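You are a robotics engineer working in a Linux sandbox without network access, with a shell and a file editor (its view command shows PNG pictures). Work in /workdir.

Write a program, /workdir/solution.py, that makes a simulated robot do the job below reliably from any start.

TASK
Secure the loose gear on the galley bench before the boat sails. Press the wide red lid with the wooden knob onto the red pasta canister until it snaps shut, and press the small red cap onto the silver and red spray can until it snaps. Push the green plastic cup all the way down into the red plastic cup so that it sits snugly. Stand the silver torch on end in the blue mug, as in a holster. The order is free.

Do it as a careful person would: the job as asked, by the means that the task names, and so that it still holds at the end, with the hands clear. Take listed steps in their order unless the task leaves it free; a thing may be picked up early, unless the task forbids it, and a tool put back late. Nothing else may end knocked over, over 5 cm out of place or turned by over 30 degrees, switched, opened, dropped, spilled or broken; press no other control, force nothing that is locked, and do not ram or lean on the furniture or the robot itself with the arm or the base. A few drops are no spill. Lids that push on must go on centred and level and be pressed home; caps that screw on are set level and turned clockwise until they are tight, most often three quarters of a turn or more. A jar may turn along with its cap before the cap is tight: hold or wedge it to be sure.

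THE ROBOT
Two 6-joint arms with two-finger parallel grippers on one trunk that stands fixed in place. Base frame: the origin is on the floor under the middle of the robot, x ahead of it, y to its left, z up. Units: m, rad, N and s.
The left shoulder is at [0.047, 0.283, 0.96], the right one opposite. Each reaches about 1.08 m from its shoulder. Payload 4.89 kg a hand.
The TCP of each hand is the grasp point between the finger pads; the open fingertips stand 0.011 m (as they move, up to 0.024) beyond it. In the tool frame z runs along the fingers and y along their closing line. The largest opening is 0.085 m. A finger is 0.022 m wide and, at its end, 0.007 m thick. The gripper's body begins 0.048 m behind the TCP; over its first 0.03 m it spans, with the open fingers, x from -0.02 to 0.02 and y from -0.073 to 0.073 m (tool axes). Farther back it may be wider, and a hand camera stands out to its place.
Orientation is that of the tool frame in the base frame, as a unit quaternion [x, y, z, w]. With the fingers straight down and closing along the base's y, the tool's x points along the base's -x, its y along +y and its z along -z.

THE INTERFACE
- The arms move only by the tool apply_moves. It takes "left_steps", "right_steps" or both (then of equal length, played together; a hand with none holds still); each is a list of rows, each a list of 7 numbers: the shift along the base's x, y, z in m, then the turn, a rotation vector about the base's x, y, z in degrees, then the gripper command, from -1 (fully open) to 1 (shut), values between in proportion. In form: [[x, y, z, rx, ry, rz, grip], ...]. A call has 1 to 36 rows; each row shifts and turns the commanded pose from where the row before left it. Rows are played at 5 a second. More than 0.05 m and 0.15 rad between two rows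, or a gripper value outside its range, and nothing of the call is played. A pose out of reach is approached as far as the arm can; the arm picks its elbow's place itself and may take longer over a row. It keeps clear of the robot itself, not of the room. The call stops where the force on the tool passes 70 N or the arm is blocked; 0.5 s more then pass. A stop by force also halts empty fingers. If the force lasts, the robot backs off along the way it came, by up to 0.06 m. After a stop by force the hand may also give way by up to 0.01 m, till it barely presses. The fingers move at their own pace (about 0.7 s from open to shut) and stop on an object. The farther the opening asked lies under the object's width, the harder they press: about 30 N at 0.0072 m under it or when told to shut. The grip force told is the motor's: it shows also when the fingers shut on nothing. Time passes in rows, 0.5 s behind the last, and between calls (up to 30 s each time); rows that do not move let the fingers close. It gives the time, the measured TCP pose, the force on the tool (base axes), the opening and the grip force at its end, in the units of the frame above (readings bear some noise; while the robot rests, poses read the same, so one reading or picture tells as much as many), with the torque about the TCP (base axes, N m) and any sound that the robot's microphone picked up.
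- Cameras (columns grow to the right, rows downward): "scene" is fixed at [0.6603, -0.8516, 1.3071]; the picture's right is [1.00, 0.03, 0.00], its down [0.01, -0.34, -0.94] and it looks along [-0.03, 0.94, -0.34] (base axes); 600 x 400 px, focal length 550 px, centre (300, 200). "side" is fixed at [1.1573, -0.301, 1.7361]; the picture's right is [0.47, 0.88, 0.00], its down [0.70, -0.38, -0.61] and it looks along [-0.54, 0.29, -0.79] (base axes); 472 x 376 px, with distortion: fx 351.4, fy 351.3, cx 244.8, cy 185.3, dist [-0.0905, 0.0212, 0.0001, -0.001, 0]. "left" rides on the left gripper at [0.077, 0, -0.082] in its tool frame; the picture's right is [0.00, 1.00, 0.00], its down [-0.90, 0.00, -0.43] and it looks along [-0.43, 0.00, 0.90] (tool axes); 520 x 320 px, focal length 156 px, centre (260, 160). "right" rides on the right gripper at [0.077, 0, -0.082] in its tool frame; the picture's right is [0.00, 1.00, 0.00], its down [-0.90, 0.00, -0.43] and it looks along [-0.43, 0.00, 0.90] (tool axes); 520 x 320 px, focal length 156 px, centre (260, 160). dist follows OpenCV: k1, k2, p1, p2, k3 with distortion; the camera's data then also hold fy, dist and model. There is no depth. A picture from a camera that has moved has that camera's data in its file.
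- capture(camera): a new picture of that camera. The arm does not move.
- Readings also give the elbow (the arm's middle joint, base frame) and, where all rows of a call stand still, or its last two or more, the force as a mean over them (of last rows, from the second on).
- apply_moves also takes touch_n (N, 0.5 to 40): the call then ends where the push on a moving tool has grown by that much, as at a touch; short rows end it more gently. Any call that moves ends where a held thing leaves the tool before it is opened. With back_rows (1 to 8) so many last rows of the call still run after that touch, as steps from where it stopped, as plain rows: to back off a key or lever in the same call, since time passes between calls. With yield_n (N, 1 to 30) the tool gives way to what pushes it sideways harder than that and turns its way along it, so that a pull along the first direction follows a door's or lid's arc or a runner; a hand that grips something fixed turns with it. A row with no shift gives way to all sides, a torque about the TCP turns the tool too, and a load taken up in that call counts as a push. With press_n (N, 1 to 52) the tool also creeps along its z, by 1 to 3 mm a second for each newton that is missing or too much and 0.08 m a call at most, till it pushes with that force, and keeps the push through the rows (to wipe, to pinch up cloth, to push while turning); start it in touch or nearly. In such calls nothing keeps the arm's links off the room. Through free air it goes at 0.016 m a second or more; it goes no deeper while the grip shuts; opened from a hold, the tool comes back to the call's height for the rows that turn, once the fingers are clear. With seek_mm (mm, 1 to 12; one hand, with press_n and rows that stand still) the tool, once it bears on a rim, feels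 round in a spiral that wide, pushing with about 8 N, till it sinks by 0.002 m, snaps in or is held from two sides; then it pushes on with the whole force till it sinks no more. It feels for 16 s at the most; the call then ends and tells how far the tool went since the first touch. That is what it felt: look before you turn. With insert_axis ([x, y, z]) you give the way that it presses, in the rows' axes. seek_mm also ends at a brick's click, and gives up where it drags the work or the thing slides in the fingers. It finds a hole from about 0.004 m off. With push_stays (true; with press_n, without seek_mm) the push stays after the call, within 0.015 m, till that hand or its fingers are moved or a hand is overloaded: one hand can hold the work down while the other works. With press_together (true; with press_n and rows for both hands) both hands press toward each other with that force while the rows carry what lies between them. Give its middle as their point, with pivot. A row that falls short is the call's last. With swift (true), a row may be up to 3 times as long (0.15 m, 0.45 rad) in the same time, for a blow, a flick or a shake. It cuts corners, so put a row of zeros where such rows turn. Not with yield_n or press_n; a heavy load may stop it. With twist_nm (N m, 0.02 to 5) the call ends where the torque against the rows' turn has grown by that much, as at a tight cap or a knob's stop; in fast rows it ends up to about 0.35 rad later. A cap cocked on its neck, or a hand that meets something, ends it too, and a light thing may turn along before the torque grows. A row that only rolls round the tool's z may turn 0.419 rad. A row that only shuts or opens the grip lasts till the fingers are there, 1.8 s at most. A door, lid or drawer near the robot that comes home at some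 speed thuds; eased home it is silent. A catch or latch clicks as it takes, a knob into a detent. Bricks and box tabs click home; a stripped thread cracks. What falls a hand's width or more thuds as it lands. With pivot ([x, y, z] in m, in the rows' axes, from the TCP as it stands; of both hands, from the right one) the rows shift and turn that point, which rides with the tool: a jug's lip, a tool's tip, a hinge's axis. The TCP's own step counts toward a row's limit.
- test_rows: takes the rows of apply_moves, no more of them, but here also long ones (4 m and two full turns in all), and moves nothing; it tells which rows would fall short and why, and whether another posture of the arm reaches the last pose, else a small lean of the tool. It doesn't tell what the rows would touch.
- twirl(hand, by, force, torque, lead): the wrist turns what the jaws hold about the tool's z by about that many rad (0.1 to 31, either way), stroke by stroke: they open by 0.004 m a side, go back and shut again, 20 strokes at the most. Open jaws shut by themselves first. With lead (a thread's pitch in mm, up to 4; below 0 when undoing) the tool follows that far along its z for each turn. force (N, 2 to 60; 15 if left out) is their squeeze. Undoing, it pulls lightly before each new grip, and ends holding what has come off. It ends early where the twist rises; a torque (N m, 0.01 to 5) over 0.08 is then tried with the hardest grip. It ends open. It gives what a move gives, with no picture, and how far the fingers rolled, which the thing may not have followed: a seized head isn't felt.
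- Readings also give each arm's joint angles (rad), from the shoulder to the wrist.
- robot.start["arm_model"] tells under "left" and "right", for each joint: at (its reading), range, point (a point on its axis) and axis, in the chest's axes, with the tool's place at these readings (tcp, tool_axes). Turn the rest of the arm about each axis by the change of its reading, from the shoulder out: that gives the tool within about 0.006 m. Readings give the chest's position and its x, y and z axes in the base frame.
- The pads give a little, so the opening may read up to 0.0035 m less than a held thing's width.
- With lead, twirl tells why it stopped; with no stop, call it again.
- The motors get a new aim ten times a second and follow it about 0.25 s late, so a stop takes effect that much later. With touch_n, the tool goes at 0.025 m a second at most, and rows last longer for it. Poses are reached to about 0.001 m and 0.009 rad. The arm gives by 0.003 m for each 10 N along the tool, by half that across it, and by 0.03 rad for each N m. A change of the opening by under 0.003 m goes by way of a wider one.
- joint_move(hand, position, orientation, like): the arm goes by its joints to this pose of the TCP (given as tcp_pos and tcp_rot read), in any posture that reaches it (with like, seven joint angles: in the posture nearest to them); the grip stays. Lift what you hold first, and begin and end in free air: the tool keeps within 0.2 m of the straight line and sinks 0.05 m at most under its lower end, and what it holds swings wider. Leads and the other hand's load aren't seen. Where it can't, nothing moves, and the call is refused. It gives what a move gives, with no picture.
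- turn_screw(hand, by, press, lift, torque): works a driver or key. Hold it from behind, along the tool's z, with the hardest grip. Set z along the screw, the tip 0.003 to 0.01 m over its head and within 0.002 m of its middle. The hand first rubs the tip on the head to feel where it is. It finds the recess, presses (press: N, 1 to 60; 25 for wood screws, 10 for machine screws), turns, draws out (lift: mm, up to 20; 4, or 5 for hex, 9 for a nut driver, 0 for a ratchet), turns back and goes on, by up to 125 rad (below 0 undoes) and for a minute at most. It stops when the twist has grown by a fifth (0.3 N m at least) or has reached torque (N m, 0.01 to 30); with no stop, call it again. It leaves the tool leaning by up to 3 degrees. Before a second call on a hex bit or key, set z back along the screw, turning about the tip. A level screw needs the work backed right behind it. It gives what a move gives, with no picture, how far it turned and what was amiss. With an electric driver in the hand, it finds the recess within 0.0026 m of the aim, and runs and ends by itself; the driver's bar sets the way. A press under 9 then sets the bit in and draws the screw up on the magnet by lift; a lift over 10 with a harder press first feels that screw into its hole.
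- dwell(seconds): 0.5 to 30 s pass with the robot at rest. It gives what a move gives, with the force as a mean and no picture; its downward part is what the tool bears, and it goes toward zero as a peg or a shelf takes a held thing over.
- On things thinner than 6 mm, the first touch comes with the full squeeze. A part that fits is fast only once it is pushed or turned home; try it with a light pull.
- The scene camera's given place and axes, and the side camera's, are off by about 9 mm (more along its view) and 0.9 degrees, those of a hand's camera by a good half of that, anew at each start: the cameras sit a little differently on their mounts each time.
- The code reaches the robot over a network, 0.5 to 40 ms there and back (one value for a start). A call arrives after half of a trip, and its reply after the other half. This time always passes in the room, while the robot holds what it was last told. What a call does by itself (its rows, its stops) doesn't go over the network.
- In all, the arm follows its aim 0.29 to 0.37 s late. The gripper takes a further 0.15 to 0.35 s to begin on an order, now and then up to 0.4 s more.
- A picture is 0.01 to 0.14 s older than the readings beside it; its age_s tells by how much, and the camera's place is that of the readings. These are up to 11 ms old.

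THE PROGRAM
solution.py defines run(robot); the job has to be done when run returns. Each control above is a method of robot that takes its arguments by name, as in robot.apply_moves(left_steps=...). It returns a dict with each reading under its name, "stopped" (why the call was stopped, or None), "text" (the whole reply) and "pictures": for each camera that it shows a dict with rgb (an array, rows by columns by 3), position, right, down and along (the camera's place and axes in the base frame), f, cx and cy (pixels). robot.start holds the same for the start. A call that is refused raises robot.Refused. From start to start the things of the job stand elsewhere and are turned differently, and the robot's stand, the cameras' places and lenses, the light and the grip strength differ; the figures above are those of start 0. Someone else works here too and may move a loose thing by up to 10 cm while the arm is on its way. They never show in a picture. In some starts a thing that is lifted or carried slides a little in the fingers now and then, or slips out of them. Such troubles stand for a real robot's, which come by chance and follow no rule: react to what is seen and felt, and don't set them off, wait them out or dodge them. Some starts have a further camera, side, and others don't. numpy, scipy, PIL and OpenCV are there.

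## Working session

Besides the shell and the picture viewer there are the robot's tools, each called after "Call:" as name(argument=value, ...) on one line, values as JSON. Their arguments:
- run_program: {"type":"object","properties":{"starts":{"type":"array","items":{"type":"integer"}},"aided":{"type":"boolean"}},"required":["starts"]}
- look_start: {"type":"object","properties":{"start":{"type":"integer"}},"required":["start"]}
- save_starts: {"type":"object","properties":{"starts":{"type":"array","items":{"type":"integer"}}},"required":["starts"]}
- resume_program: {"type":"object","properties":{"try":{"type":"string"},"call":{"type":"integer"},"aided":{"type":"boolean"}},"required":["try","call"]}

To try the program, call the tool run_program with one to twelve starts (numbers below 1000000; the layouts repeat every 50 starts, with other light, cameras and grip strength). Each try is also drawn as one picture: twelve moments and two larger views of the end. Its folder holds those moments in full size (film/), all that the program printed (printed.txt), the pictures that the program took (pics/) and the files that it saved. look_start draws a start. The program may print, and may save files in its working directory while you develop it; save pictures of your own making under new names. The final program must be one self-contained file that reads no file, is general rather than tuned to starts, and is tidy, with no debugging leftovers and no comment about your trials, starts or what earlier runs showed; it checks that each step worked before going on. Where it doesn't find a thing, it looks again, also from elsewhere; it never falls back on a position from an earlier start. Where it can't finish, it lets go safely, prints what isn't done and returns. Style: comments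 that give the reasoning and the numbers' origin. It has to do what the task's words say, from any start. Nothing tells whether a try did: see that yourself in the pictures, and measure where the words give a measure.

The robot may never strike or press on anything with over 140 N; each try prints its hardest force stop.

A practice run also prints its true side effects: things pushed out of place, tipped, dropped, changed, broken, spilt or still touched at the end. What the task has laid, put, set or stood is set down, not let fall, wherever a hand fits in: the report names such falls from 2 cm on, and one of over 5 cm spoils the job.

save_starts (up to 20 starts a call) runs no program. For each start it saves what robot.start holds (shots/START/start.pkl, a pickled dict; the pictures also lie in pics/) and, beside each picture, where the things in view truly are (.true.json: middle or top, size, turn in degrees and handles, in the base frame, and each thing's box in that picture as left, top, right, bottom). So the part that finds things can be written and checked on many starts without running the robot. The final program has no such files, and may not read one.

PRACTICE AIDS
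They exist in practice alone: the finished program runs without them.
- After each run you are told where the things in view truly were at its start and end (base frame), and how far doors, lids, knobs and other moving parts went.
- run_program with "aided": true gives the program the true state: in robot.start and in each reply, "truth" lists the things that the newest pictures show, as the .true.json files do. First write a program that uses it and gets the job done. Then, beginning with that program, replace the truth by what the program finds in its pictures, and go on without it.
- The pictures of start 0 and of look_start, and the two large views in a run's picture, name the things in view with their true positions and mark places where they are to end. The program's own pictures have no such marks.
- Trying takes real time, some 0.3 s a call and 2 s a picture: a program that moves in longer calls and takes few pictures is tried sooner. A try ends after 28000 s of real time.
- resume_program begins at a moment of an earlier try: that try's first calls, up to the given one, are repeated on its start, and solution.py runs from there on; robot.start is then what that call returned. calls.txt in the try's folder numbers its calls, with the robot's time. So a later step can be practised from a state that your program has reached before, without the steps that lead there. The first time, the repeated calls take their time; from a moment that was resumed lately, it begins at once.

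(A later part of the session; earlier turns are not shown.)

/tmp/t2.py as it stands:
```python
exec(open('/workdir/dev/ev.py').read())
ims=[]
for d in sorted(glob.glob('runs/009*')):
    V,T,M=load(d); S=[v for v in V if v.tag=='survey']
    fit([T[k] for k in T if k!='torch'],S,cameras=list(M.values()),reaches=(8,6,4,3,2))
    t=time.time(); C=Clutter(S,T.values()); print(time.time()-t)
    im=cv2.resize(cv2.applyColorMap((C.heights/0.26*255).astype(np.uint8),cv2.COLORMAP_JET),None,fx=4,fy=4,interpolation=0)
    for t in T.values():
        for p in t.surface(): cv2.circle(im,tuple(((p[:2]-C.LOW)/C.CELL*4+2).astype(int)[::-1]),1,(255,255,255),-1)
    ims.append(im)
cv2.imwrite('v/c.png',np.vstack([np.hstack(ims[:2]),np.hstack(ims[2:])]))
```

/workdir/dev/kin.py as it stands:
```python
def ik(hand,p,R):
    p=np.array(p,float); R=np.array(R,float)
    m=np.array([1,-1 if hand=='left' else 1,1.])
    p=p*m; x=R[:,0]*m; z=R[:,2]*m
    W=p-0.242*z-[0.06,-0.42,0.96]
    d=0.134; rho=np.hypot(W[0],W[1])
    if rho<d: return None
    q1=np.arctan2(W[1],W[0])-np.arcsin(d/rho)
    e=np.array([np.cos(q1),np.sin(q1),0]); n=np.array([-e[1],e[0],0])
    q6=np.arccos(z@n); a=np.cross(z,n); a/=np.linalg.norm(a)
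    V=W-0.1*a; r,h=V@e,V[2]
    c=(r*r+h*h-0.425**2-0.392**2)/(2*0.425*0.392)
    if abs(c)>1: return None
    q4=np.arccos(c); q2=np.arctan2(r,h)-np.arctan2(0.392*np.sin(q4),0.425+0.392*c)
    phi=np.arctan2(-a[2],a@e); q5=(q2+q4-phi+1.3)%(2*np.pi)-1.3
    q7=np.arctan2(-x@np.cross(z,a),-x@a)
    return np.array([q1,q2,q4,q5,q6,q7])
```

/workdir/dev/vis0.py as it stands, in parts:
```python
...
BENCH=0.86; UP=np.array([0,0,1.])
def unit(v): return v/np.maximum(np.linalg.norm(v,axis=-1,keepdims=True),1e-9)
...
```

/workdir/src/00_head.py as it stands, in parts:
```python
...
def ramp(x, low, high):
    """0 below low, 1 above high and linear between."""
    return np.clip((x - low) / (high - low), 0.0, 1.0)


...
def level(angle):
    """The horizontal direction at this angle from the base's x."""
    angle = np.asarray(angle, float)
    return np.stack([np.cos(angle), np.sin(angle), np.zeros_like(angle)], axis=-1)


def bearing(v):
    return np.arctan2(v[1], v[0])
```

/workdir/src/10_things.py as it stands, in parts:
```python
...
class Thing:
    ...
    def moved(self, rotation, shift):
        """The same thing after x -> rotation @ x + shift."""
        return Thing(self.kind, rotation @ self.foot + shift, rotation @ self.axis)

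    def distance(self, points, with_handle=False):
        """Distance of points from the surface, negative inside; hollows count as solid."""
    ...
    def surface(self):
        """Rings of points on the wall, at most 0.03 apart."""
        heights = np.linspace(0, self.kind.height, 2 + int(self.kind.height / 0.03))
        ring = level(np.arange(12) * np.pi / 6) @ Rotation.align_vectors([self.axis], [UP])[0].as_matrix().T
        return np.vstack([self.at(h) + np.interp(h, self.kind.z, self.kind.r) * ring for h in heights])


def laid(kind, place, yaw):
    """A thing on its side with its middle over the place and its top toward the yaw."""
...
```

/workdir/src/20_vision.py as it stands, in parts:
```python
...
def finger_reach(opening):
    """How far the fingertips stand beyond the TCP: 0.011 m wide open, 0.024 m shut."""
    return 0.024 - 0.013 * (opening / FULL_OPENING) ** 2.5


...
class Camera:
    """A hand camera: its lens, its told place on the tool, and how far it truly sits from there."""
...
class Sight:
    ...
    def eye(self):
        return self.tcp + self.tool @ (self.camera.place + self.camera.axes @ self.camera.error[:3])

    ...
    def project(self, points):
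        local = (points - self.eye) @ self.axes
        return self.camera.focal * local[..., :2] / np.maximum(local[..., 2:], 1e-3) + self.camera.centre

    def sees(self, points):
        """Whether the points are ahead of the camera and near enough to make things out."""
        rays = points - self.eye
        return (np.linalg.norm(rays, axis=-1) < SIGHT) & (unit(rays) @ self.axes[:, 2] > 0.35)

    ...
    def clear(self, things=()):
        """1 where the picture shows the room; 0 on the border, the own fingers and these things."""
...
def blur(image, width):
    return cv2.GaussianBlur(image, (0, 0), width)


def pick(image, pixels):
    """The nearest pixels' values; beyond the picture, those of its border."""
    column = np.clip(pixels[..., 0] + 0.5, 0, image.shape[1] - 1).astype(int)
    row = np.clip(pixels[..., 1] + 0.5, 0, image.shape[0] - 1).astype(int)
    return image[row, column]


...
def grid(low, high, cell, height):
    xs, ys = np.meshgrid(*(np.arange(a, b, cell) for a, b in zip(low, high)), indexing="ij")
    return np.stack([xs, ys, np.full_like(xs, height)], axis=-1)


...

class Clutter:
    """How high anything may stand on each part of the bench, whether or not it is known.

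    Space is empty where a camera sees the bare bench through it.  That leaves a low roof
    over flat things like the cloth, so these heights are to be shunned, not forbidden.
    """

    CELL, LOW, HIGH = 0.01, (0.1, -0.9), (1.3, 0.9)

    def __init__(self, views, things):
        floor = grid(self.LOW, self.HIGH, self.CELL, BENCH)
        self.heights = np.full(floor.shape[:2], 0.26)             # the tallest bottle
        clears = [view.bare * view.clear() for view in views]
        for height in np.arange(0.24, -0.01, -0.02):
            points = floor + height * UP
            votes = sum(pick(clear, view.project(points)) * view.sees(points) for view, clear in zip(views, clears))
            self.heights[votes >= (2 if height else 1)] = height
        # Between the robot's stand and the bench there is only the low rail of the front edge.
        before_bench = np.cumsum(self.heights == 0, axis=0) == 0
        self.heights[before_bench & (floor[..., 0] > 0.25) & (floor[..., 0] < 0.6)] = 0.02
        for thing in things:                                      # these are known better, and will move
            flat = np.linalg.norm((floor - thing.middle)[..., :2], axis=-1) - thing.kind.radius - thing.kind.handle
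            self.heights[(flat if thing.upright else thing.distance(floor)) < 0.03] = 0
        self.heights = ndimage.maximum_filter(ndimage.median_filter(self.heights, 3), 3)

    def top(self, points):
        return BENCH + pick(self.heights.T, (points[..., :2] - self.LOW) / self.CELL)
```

View /workdir/v/c.png

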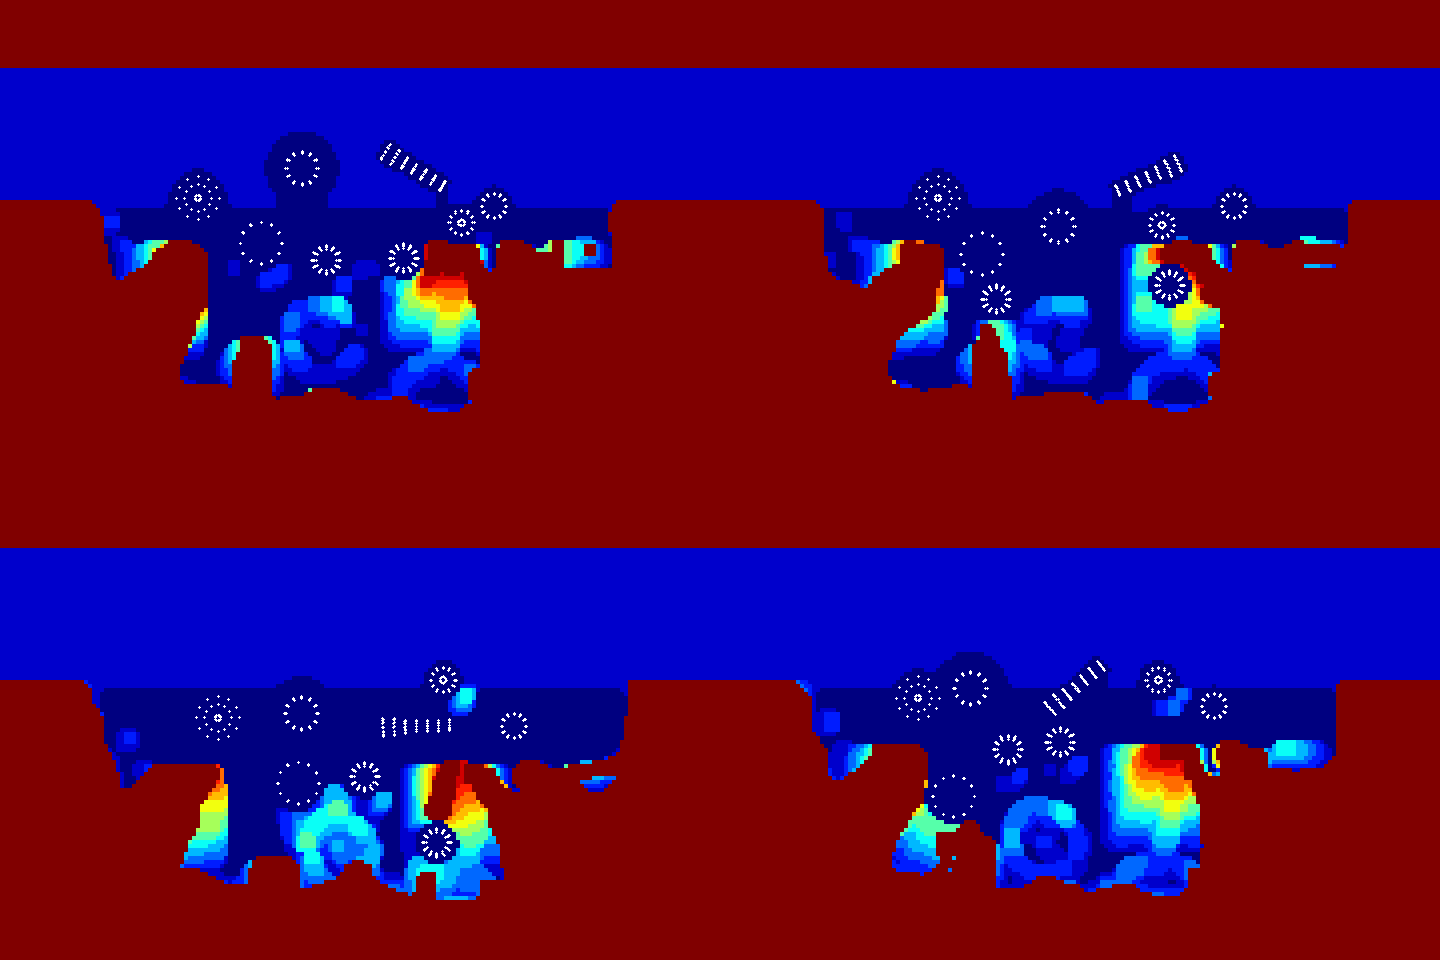

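```bash
cd /workdir; python3 - <<'E'
s=open('src/20_vision.py').read()
a=s.index('class Clutter')
s=s[:a]+'''class Clutter:
    """How high anything may stand on each part of the bench, whether or not it is known.

    Space is empty where the cameras see the bench through it: the bare bench, or a flat
    pattern like the cloth's, on which all pictures agree.  That leaves a roof over what
    is dark or hidden, so these heights are to be shunned rather than forbidden.
    """

    CELL, LOW, HIGH = 0.004, (0.1, -0.9), (1.3, 0.9)

    def __init__(self, views, things):
        floor = grid(self.LOW, self.HIGH, self.CELL, BENCH)
        bares, patterns = [], []
        for view in views:
            pixels = view.project(floor)
            seen = pick(view.clear(things), pixels) * view.sees(floor)
            brightness = pick(view.tones[..., 0], pixels)
            bares.append(seen & pick(view.bare, pixels))
            patterns.append(seen * (blur(brightness, 1.0) - blur(brightness, 3.0)))
        flats = []
        for bare, own in zip(bares, patterns):
            rest = sum(patterns) - own
            agreement = blur(own * rest, 3.0) / np.sqrt(blur(own * own, 3.0) * blur(rest * rest, 3.0) + 1e-8)
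            flats.append(bare | (agreement > 0.75))
        self.heights = np.full(floor.shape[:2], 0.26)             # the tallest bottle
        for height in np.arange(12, -1, -1) * 0.02:
            behind = (floor + height * (floor - view.eye) / (view.eye[2] - BENCH - height) for view in views)
            votes = sum(self.lookup(flat, points) * (view.eye[2] > BENCH + height + 0.02)
                        for view, flat, points in zip(views, flats, behind))
            self.heights[votes >= (2 if height else 1)] = height
        # Between the robot's stand and the bench there is only the low rail of the front edge.
        self.heights[(floor[..., 0] > 0.25) & (floor[..., 0] < 0.6)] = 0.02
        for thing in things:                                      # these are known better, and will move
            self.heights[thing.distance(floor + 0.01 * UP, with_handle=True) < 0.03] = 0
        self.heights = ndimage.maximum_filter(ndimage.median_filter(self.heights, 5), 5)

    def lookup(self, plan, points):
        return pick(plan.T, (points[..., :2] - self.LOW) / self.CELL)

    def top(self, points):
        return BENCH + self.lookup(self.heights, points)


'''
open('src/20_vision.py','w').write(s)
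E
sed -i 's/fx=4,fy=4/fx=1.6,fy=1.6/; s/C.CELL\*4+2/C.CELL*1.6/' /tmp/t2.py; python3 /tmp/t2.py
```

```text
4.174379348754883
3.3618171215057373
2.6558892726898193
3.2023181915283203
```

View /workdir/v/c.png

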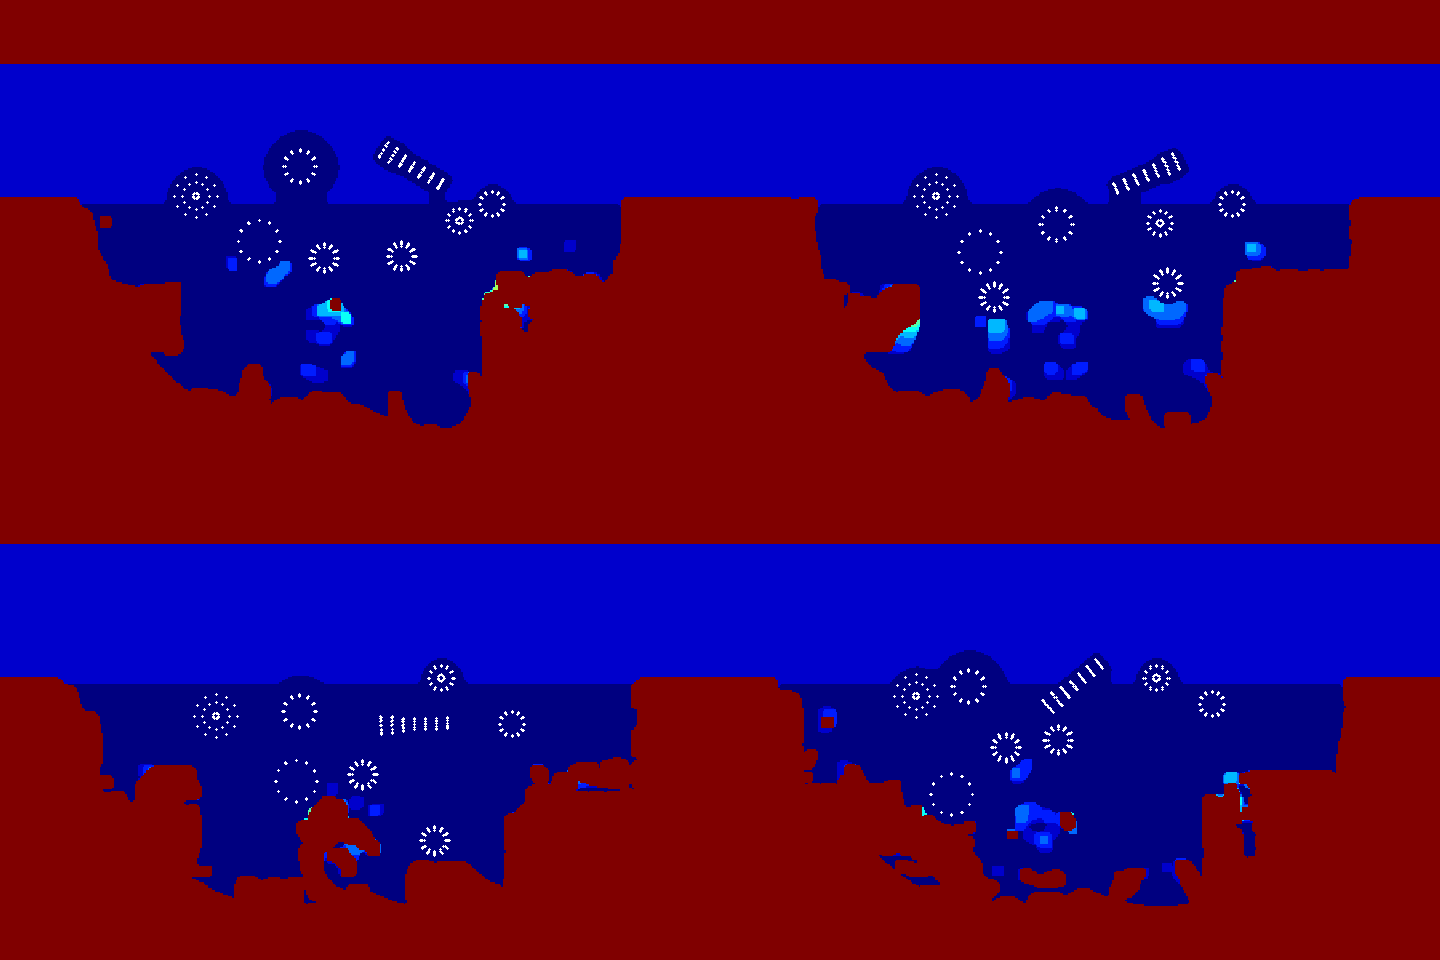

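```bash
cd /workdir; python3 - <<'E'
s=open('src/20_vision.py').read()
a=s.index('class Clutter')
s=s[:a]+'''class Clutter:
    """Where things other than the job's may stand on the bench, and how high.

    The bench is free where the pictures show it bare, or agree on a flat pattern like the
    cloth's.  What is dark or hidden counts as clutter too, so it is shunned, not forbidden.
    """

    CELL, LOW, HIGH = 0.004, (0.1, -0.9), (1.3, 0.9)

    def __init__(self, views, things):
        floor = grid(self.LOW, self.HIGH, self.CELL, BENCH)
        seen, bare, patterns = [], [], []
        for view in views:
            pixels = view.project(floor)
            brightness = pick(view.tones[..., 0], pixels)
            seen.append(pick(view.clear(things), pixels) * view.sees(floor))
            bare.append(seen[-1] * pick(view.bare, pixels))
            patterns.append(seen[-1] * (blur(brightness, 1.0) - blur(brightness, 3.0)))
        votes, everyone = 0, sum(patterns)
        for plain, own in zip(bare, patterns):
            rest = everyone - own
            agreement = blur(own * rest, 3.0) / np.sqrt(blur(own * own, 3.0) * blur(rest * rest, 3.0) + 1e-8)
            votes = votes + (plain | (agreement > 0.75))
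        taken = votes <= 0.4 * sum(seen)
        for thing in things:                   # these are known better, and will move
            taken &= thing.distance(floor + 0.01 * UP, with_handle=True) > 0.03
        # The dish rack is the tallest clutter within reach; the bottles stand along the back.
        ahead = floor[..., 0]
        self.heights = ndimage.median_filter(taken, 7) * np.where(ahead < 1.04, 0.12, 0.26)
        # Near the robot there is only the low rail of the bench's edge, and then its own stand.
        self.heights[ahead < 0.6] = 0.01
        self.heights[ahead < 0.25] = 0.26
        self.heights = ndimage.maximum_filter(self.heights, 7)

    def top(self, points):
        return BENCH + pick(self.heights.T, (points[..., :2] - self.LOW) / self.CELL)


'''
open('src/20_vision.py','w').write(s)
E
cat > src/30_arm.py <<'E'
# ---------------------------------------------------------------- the arms
#
# The fingers always close along a level line, so a pose is (x, y, z, yaw, lean): the fingers
# point down, leaning toward the yaw, and the camera rides on the side away from the yaw.

class Trouble(Exception):
    """A step did not go as planned, and has to be begun again from a fresh look."""


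def tool_axes(poses):
    yaw, lean = poses[..., 3], poses[..., 4, None]
    along, closing = level(yaw) * np.sin(lean) - UP * np.cos(lean), level(yaw + np.pi / 2)
    return np.stack([np.cross(closing, along), closing, along], axis=-1)


def raised(poses, height):
    return poses + np.multiply.outer(height, [0, 0, 1, 0, 0])


def between(start, end, shares):
    return start + np.multiply.outer(shares, end - start)


def posture(hand, poses):
    """The elbow-up posture for each pose: joint angles (NaN out of reach), and points along the wrist.

    The lengths are those of robot.start["arm_model"].  The left arm mirrors the right one.
    """
    mirror = np.array([1, -1 if hand == "left" else 1, 1])
    base, upper, fore, offset = np.array([0.06, -0.42, 0.96]), 0.425, 0.392, 0.134
    tool = tool_axes(poses) * mirror[:, None]
    x, z = tool[..., 0], tool[..., 2]
    wrist = poses[:, :3] * mirror - 0.242 * z - base
    with np.errstate(invalid="ignore"):
        swing = np.arctan2(wrist[:, 1], wrist[:, 0]) - np.arcsin(offset / np.hypot(wrist[:, 0], wrist[:, 1]))
        ahead, side = level(swing), level(swing + np.pi / 2)
        link = unit(np.cross(z, side))
        knuckle = wrist - 0.1 * link
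        out, up = dot(knuckle, ahead), knuckle[:, 2]
        elbow = np.arccos((out ** 2 + up ** 2 - upper ** 2 - fore ** 2) / (2 * upper * fore))
    shoulder = np.arctan2(out, up) - np.arctan2(fore * np.sin(elbow), upper + fore * np.cos(elbow))
    pitch = (shoulder + elbow + np.arctan2(link[:, 2], dot(link, ahead)) + 1.3) % (2 * np.pi) - 1.3
    roll = np.arctan2(-dot(x, np.cross(z, link)), -dot(x, link))
    angles = np.c_[swing, shoulder, elbow, pitch, np.arccos(dot(z, side)), roll]
    points = np.stack([wrist, knuckle, knuckle - offset / 2 * side, knuckle - offset * side], axis=1)
    return angles, np.nan_to_num((points + base) * mirror)


# The joints' ranges, less 0.15 rad; the elbow and the wrist's middle joint keep off their dead points.
JOINT_RANGES = np.array([(-2.8, 2.8), (-1.5, 1.8), (0.25, 2.7), (-1.0, 4.6), (0.35, 2.8), (-2.9, 2.9)])
WRIST_RADIUS = 0.062
# The hand as balls (x, y, z, radius) in the tool frame: links, palm, body, camera and its rod.
HAND_BALLS = np.array([(0, 0.053, -0.058, 0.022), (0, -0.053, -0.058, 0.022), (0, 0.035, -0.088, 0.026),
                       (0, -0.035, -0.088, 0.026), (0, 0, -0.09, 0.024), (0, 0, -0.125, 0.042), (0, 0, -0.18, 0.045),
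                       (0.083, 0, -0.094, 0.026), (0.05, 0, -0.12, 0.022), (-0.038, 0, -0.105, 0.024)])


def finger_balls(opening):
    tip = finger_reach(opening)
    return np.array([(0, side * (opening / 2 + out), tip - back, radius) for side in (1, -1)
                     for out, back, radius in ((0.003, 0.01, 0.011), (0.008, 0.028, 0.013), (0.014, 0.046, 0.017))])


class Arm:
    """One arm with its camera and what it holds."""

    def __init__(self, robot, hand):
        self.robot, self.hand = robot, hand
        self.reading = robot.start
        self.grip = -1.0
        self.held = None              # the thing in the fingers, in the tool frame
        self.heard = ""               # the sounds since this was last cleared
        self.camera = Camera(robot.start["pictures"][hand], self.tcp, self.tool)

    def read(self, name):
        return np.array(self.reading[f"{self.hand}_{name}"], float)

    @property
    def tcp(self):
        return self.read("tcp_pos")

    @property
    def tool(self):
        return Rotation.from_quat(self.read("tcp_rot")).as_matrix()

    @property
    def opening(self):
        return float(np.clip(self.read("gripper_width"), 0, FULL_OPENING))

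    @property
    def pose(self):
        tool = self.tool
        yaw = bearing(tool[:, 1]) - np.pi / 2
        return np.array([*self.tcp, yaw, np.arctan2(tool[:, 2] @ level(yaw), -tool[2, 2])])

    @property
    def load(self):
        """The held thing in the base frame."""
        return self.held.moved(self.tool, self.tcp)

    def hold(self, thing):
        self.held = thing.moved(self.tool.T, -self.tool.T @ self.tcp)

    def send(self, rows, **options):
        """Plays rows of (shift, turn); gives why they were stopped, or None."""
        steps = [[*map(float, row), self.grip] for row in rows]
        self.reading = self.robot.apply_moves(**{f"{self.hand}_steps": steps}, **options)
        self.heard += str(self.reading.get("heard", ""))
        return self.reading["stopped"]

    def follow(self, poses, **options):
        """Goes from the measured pose through these, one to a row; gives why it was stopped, or None."""
        places = np.vstack([self.tcp, poses[:, :3]])
        tools = Rotation.from_matrix(np.concatenate([self.tool[None], tool_axes(poses)]))
        rows = np.c_[np.diff(places, axis=0), (tools[1:] * tools[:-1].inv()).as_rotvec(degrees=True)]
        for first in range(0, len(rows), 36):
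            stopped = self.send(rows[first:first + 36], **options)
            if stopped:
                return stopped
        return None

    def path(self, corners):
        """Poses along straight legs through the corners.  Each leg is eased, so that it ends true."""
        start = self.pose
        start[3] += 2 * np.pi * np.round((corners[0][3] - start[3]) / (2 * np.pi))
        legs = []
        for end in corners:
            # The fastest row stays within four fifths of a row's limits, 0.05 m and 0.15 rad.
            size = max(np.linalg.norm((end - start)[:3]) / 0.04, np.linalg.norm((end - start)[3:]) / 0.11)
            speeds = np.ones(2 + int(np.ceil(size)))
            for k, share in ((1, 0.67), (0, 0.33)):
                speeds[k] = speeds[-1 - k] = share
            if size > 0.01:
                legs.append(between(start, end, np.cumsum(speeds) / speeds.sum()))
            start = end
        return np.vstack(legs + [start])

    def move(self, *corners, guard=None):
        """Goes through the corners.  With a guard (N) it goes slowly, and a touch is trouble."""
        for _ in range(3):
            stopped = self.follow(self.path(corners), **({"touch_n": guard} if guard else {}))
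            if stopped and "left the tool" in stopped and self.held is None:
                continue                      # said of a thing that has only been pressed
            if stopped:
                raise Trouble(f"the {self.hand} arm was stopped: {stopped}")
            break
        if np.linalg.norm(self.tcp - corners[-1][:3]) > 0.015:
            raise Trouble(f"the {self.hand} arm fell short")

    def settle(self, pose):
        """Takes out the last millimetres."""
        for _ in range(3):
            if np.linalg.norm(self.tcp - pose[:3]) > 0.0007:
                self.move(pose)

    def push(self, depth, force, step):
        """Goes straight down by steps till the push has grown by the force; gives whether it has."""
        count = int(np.clip(np.ceil(depth / step), 1, 36))
        stopped = self.send([(0, 0, -depth / count, 0, 0, 0)] * count, touch_n=force)
        if stopped and "left the tool" in stopped:
            raise Trouble(f"the {self.hand} hand lost its hold")
        return bool(stopped)

    def set_opening(self, opening):
        self.grip = float(np.clip(1 - 2 * opening / FULL_OPENING, -1, 1))
        self.send(np.zeros((1, 6)))           # such a row lasts till the fingers are there


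E
cat > src/40_plan.py <<'E'
# ---------------------------------------------------------------- choosing poses

@dataclass
class Job:
    """A thing to be put on or into another; heights are from each one's foot."""
    text: str
    kind: Kind
    target: Kind
    seat: float           # where the thing's foot ends
    hold: float           # where the fingers take it
    width: float          # how wide it is there
    room: float           # how far the fingertips may reach below that
    opening: float        # of the fingers, on the way in and out
    push: float           # the force that brings it home
    snaps: bool


JOBS = [
    Job("press the wide lid onto the pasta canister", LID, CANISTER, 0.1215, 0.038, 0.021, 0.0115, 0.06, 20, True),
    Job("press the cap onto the spray can", CAP, CAN, 0.13, 0.026, 0.066, 0.02, FULL_OPENING, 25, True),
    Job("push the green cup into the red cup", GREEN_CUP, RED_CUP, 0.0445, 0.092, 0.0735, 0.03, FULL_OPENING, 15, False),
    # The torch stands on its wide head.  It is held just behind its switch, near its weight.
    Job("stand the torch in the mug", TORCH, MUG, 0.004, 0.106, 0.028, 0.03, 0.07, 3, False),
]
YAWS = np.radians(np.arange(0, 360, 10))
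LEANS = np.radians(np.arange(-75, 76, 7.5))
SAFE_HEIGHT = 1.12        # of the TCP: the empty hand clears all that stands within reach


def strain(hand, poses, opening, things, clutter, held=None, handled=()):
    """How ill each pose suits the arm: 0 is easy, infinite is out of reach or in collision.

    held is a thing in the tool frame.  The fingers and the held thing may touch the kinds in handled.
    """
    angles, wrist = posture(hand, poses)
    margins = np.nan_to_num(np.minimum(angles - JOINT_RANGES[:, 0], JOINT_RANGES[:, 1] - angles), nan=-1).min(axis=1)
    balls = [HAND_BALLS, finger_balls(opening)]
    if held:
        balls.append(np.pad(held.surface(), ((0, 0), (0, 1))))
    balls = np.vstack(balls)
    centres = np.concatenate([wrist, poses[:, None, :3] + balls[:, :3] @ tool_axes(poses).transpose(0, 2, 1)], axis=1)
    radii = np.append([WRIST_RADIUS] * wrist.shape[1], balls[:, 3])
    body = wrist.shape[1] + len(HAND_BALLS)
    gaps = (centres[:, :body, 2] - radii[:body] - BENCH).min(axis=1)
    for thing in things:
        count = body if thing.kind in handled else len(radii)
        distances = thing.distance(centres[:, :count], with_handle=True) - radii[:count]
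        gaps = np.minimum(gaps, distances.min(axis=1))
    cost = ramp(margins, 0.4, 0) ** 2 + 3 * ramp(gaps, 0.035, 0) ** 2
    if clutter:
        tops = np.max([clutter.top(centres + 0.7 * radii[:, None] * way) for way in level(np.arange(4) * np.pi / 2)], axis=0)
        depths = (tops > BENCH) * (tops + 0.015 + radii - centres[..., 2])
        cost += 0.5 * ramp(depths[:, :body], 0, 0.04).sum(axis=1) + ramp(depths[:, body:], 0, 0.04).max(axis=1)
    return np.where((margins > 0) & (gaps > 0.003), cost, np.inf)


def route(hand, start, goal, cost_of):
    """The cheapest way to a pose: straight up, across, straight down.  Gives its corners, or None.

    The last joint can't turn all round, so the yaw may have to go the long way, and at
    the end of its reach the arm may have to draw in first.
    """
    best, best_cost = None, np.inf
    nearest = np.round((start[3] - goal[3]) / (2 * np.pi))
    shoulder = np.array([0.06, 0.42 if hand == "left" else -0.42])
    for turns, rise, draw_in in product((0, 1, -1), (0, 0.03, 0.06, 0.1, 0.15), (False, True)):
        end = goal + [0, 0, 0, 2 * np.pi * (nearest + turns), 0]
        height = max(start[2], end[2]) + rise
        corners = [start, raised(start, height - start[2]), raised(end, height - end[2]), end]
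        if draw_in:
            middle = (corners[1] + corners[2]) / 2
            middle[:2] = shoulder + 0.65 * unit(middle[:2] - shoulder)
            corners.insert(2, middle)
        sizes = np.linalg.norm(np.diff(corners, axis=0) * [1, 1, 1, 0.12, 0.2], axis=1)
        if sizes.sum() >= best_cost or abs(end[3] - start[3]) > 6:
            continue
        poses = np.vstack([between(a, b, np.linspace(0, 1, 2 + int(size / 0.015)))
                           for a, b, size in zip(corners, corners[1:], sizes)])
        costs = cost_of(poses)
        # The arm is at the start already: if that is tight, it only must not get worse.
        leaving = np.cumprod(np.isinf(costs)).astype(bool) & (np.arange(len(poses)) < 2 + sizes[0] / 0.015)
        cost = sizes.sum() + 0.1 * costs[~leaving].sum()
        if cost < best_cost and np.nanmax(np.abs(np.diff(posture(hand, poses)[0], axis=0))) < 1:
            best, best_cost = corners, cost
    return best


def grasps(job, thing):
    """The poses from which the fingers can take the thing."""
    point = thing.at(job.hold)
    if abs(thing.axis[2]) > 0.9:
        angles, room = product(YAWS, LEANS[np.abs(LEANS) < 1.1]), job.room
    else:
        angles, room = product(bearing(thing.axis) + np.array([0, np.pi]), LEANS), point[2] - BENCH - 0.003
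    poses = np.array([(*point, yaw, lean) for yaw, lean in angles])
    # Draw back till the fingertips' lower corners (a finger is 0.022 m wide) clear what lies below.
    sin, cos = np.abs(np.sin(poses[:, 4])), np.cos(poses[:, 4])
    back = np.maximum(finger_reach(job.width) - (room - 0.011 * sin) / cos, 0)
    poses[:, :3] -= back[:, None] * tool_axes(poses)[..., 2]
    return poses[back < finger_reach(job.width) - 0.004]


def in_tool(thing, pose):
    tool = tool_axes(pose)
    return thing.moved(tool.T, -tool.T @ pose[:3])


def placings(held, foot, yaws):
    """The poses that stand a held thing upright with its foot there."""
    poses = np.zeros((len(yaws), 5))
    poses[:, 3], poses[:, 4] = yaws, np.arctan2(-held.axis[0], -held.axis[2])
    poses[:, :3] = foot - tool_axes(poses) @ held.foot
    return poses


E
cat > /tmp/t3.py <<'E'
exec(open('/workdir/dev/ev.py').read()); exec(open('/workdir/dev/kin.py').read())
rng=np.random.default_rng(0)
P=np.c_[rng.uniform(.5,.9,6),rng.uniform(-.3,.3,6),rng.uniform(.9,1.1,6),rng.uniform(-3,3,6),rng.uniform(-.8,.8,6)]
for h in HANDS:
    for p,q in zip(P,posture(h,P)[0]): print(q, ik(h,p[:3],tool_axes(p)))
t=laid(TORCH,np.array([.6,0]),0.5); g=grasps(JOBS[3],t); print(g[::3])
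for p in g[::4]:
    h=in_tool(t,p); q=placings(h,np.array([.6,-.1,.864]),[0.3])[0]; w=h.moved(tool_axes(q),q[:3]); print(p[3:],q,w.foot,w.axis)
E
python3 /tmp/t3.py; ls shots/0 shots/0/pics; grep -n "def things" -A22 dev/vis0.py
```

```text
[ 0.2539  0.6136  0.9801  1.7021  1.4212 -0.9397] [ 0.2539  0.6136  0.9801  1.7021  1.4212 -0.9397]
[ 0.2709  0.4836  1.5459  1.8467  1.6063 -0.1898] [ 0.2709  0.4836  1.5459  1.8467  1.6063 -0.1898]
[ 0.3117  0.5676  1.1034  0.9791  1.1408 -2.6755] [ 0.3117  0.5676  1.1034  0.9791  1.1408 -2.6755]
[-0.1931  0.2847  1.8192  1.4641  1.1096 -2.6027] [-0.1931  0.2847  1.8192  1.4641  1.1096 -2.6027]
[0.2083 0.7247 0.8059 1.6319 1.8503 1.2178] [0.2083 0.7247 0.8059 1.6319 1.8503 1.2178]
[0.6577    nan    nan    nan 1.8114 1.54  ] None
[0.502     nan    nan    nan 1.7538 1.706 ] None
[0.5718 0.8066 1.0222 1.733  1.4109 1.028 ] [0.5718 0.8066 1.0222 1.733  1.4109 1.028 ]
[ 0.5081  0.8755  0.5576  0.6473  1.4308 -3.0031] [ 0.5081  0.8755  0.5576  0.6473  1.4308 -3.0031]
[0.8359    nan    nan    nan 1.6066 3.1046] None
[ 0.4984     nan     nan     nan  1.4236 -0.5061] None
[-0.0744  0.6994  1.0144  1.8542  1.3746 -0.9437] [-0.0744  0.6994  1.0144  1.8542  1.3746 -0.9437]
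[[ 0.6268  0.0146  0.8796  0.5    -1.309 ]
 [ 0.6296  0.0162  0.8858  0.5    -0.9163]
 [ 0.6257  0.014   0.8886  0.5    -0.5236]
 [ 0.6213  0.0116  0.8874  0.5    -0.1309]
 [ 0.6176  0.0096  0.8882  0.5     0.2618]
 [ 0.6131  0.0071  0.8881  0.5     0.6545]
 [ 0.6102  0.0056  0.8841  0.5     1.0472]
 [ 0.6135  0.0074  0.8796  3.6416 -1.309 ]
 [ 0.6107  0.0059  0.8858  3.6416 -0.9163]
 [ 0.6146  0.008   0.8886  3.6416 -0.5236]
 [ 0.619   0.0104  0.8874  3.6416 -0.1309]
 [ 0.6227  0.0124  0.8882  3.6416  0.2618]
 [ 0.6272  0.0149  0.8881  3.6416  0.6545]
 [ 0.6301  0.0164  0.8841  3.6416  1.0472]]
[ 0.5   -1.309] [ 0.5976 -0.1007  0.9774  0.3     0.3217] [ 0.6   -0.1    0.864] [-0.  0.  1.]
[ 0.5    -0.7854] [ 0.5903 -0.103   0.979   0.3     0.8453] [ 0.6   -0.1    0.864] [0. 0. 1.]
[ 0.5    -0.2618] [ 0.5897 -0.1032  0.9722  0.3     1.3689] [ 0.6   -0.1    0.864] [-0.  0.  1.]
[0.5    0.2618] [ 0.59   -0.1031  0.9665  0.3     1.8925] [ 0.6   -0.1    0.864] [0. 0. 1.]
[0.5    0.7854] [ 0.5914 -0.1027  0.9599  0.3     2.4161] [ 0.6   -0.1    0.864] [0. 0. 1.]
[0.5   1.309] [ 0.5985 -0.1005  0.9623  0.3     2.9397] [ 0.6   -0.1    0.864] [0. 0. 1.]
[ 3.6416 -0.9163] [ 0.6072 -0.0978  0.9588  0.3    -2.547 ] [ 0.6   -0.1    0.864] [ 0. -0.  1.]
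[ 3.6416 -0.3927] [ 0.6103 -0.0968  0.9648  0.3    -2.0234] [ 0.6   -0.1    0.864] [ 0. -0.  1.]
[3.6416 0.1309] [ 0.6094 -0.0971  0.9707  0.3    -1.4998] [ 0.6   -0.1    0.864] [ 0. -0.  1.]
[3.6416 0.6545] [ 0.6105 -0.0968  0.9774  0.3    -0.9762] [ 0.6   -0.1    0.864] [ 0. -0.  1.]
[3.6416 1.1781] [ 0.6048 -0.0985  0.9804  0.3    -0.4526] [ 0.6   -0.1    0.864] [-0. -0.  1.]
shots/0:
pics
start.pkl

shots/0/pics:
000_left.json
000_left.png
000_left.true.json
000_right.json
000_right.png
000_right.true.json
000_scene.json
000_scene.png
000_scene.true.json
000_side.json
000_side.png
000_side.true.json
44:def things(tr,out=None):
45-    out={} if out is None else out
46-    for t in tr:
47-        if t['name']=='spare beaker': out['red']=np.r_[t['top'][:2],0]
48-    for t in tr:
49-        n=t['name']
50-        if n=='lid': n={0.066:'cap',0.112:'lid'}.get(t['size'][0],'x')
51-        if n=='plastic cup': n='cup'
52-        if n=='mug blue': out['mug']=np.r_[t['top'][:2],0]
53-        if n=='penetrating oil can': n='can'
54-        if n in('cap','lid','can','canister','torch'): out[n]=np.r_[t['centre'][:2],np.radians(t['yaw'])]
55-        if n=='cup': out.setdefault('cups',[]).append(np.r_[t['centre'][:2],0])
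56-    return out
57-def load(d):
58-    V=[View(e) for e in pickle.load(open(d+'/log.pkl','rb'))]
59-    T={}
60-    for v in V:
61-        for k,p in v.truth.items():
62-            if k!='cups':
63-                if k in T and np.linalg.norm(T[k][:2]-p[:2])>0.003: print(d,k,'moved')
64-                T.setdefault(k,p)
65-    for v in V:
66-        for p in v.truth.get('cups',[]):
```

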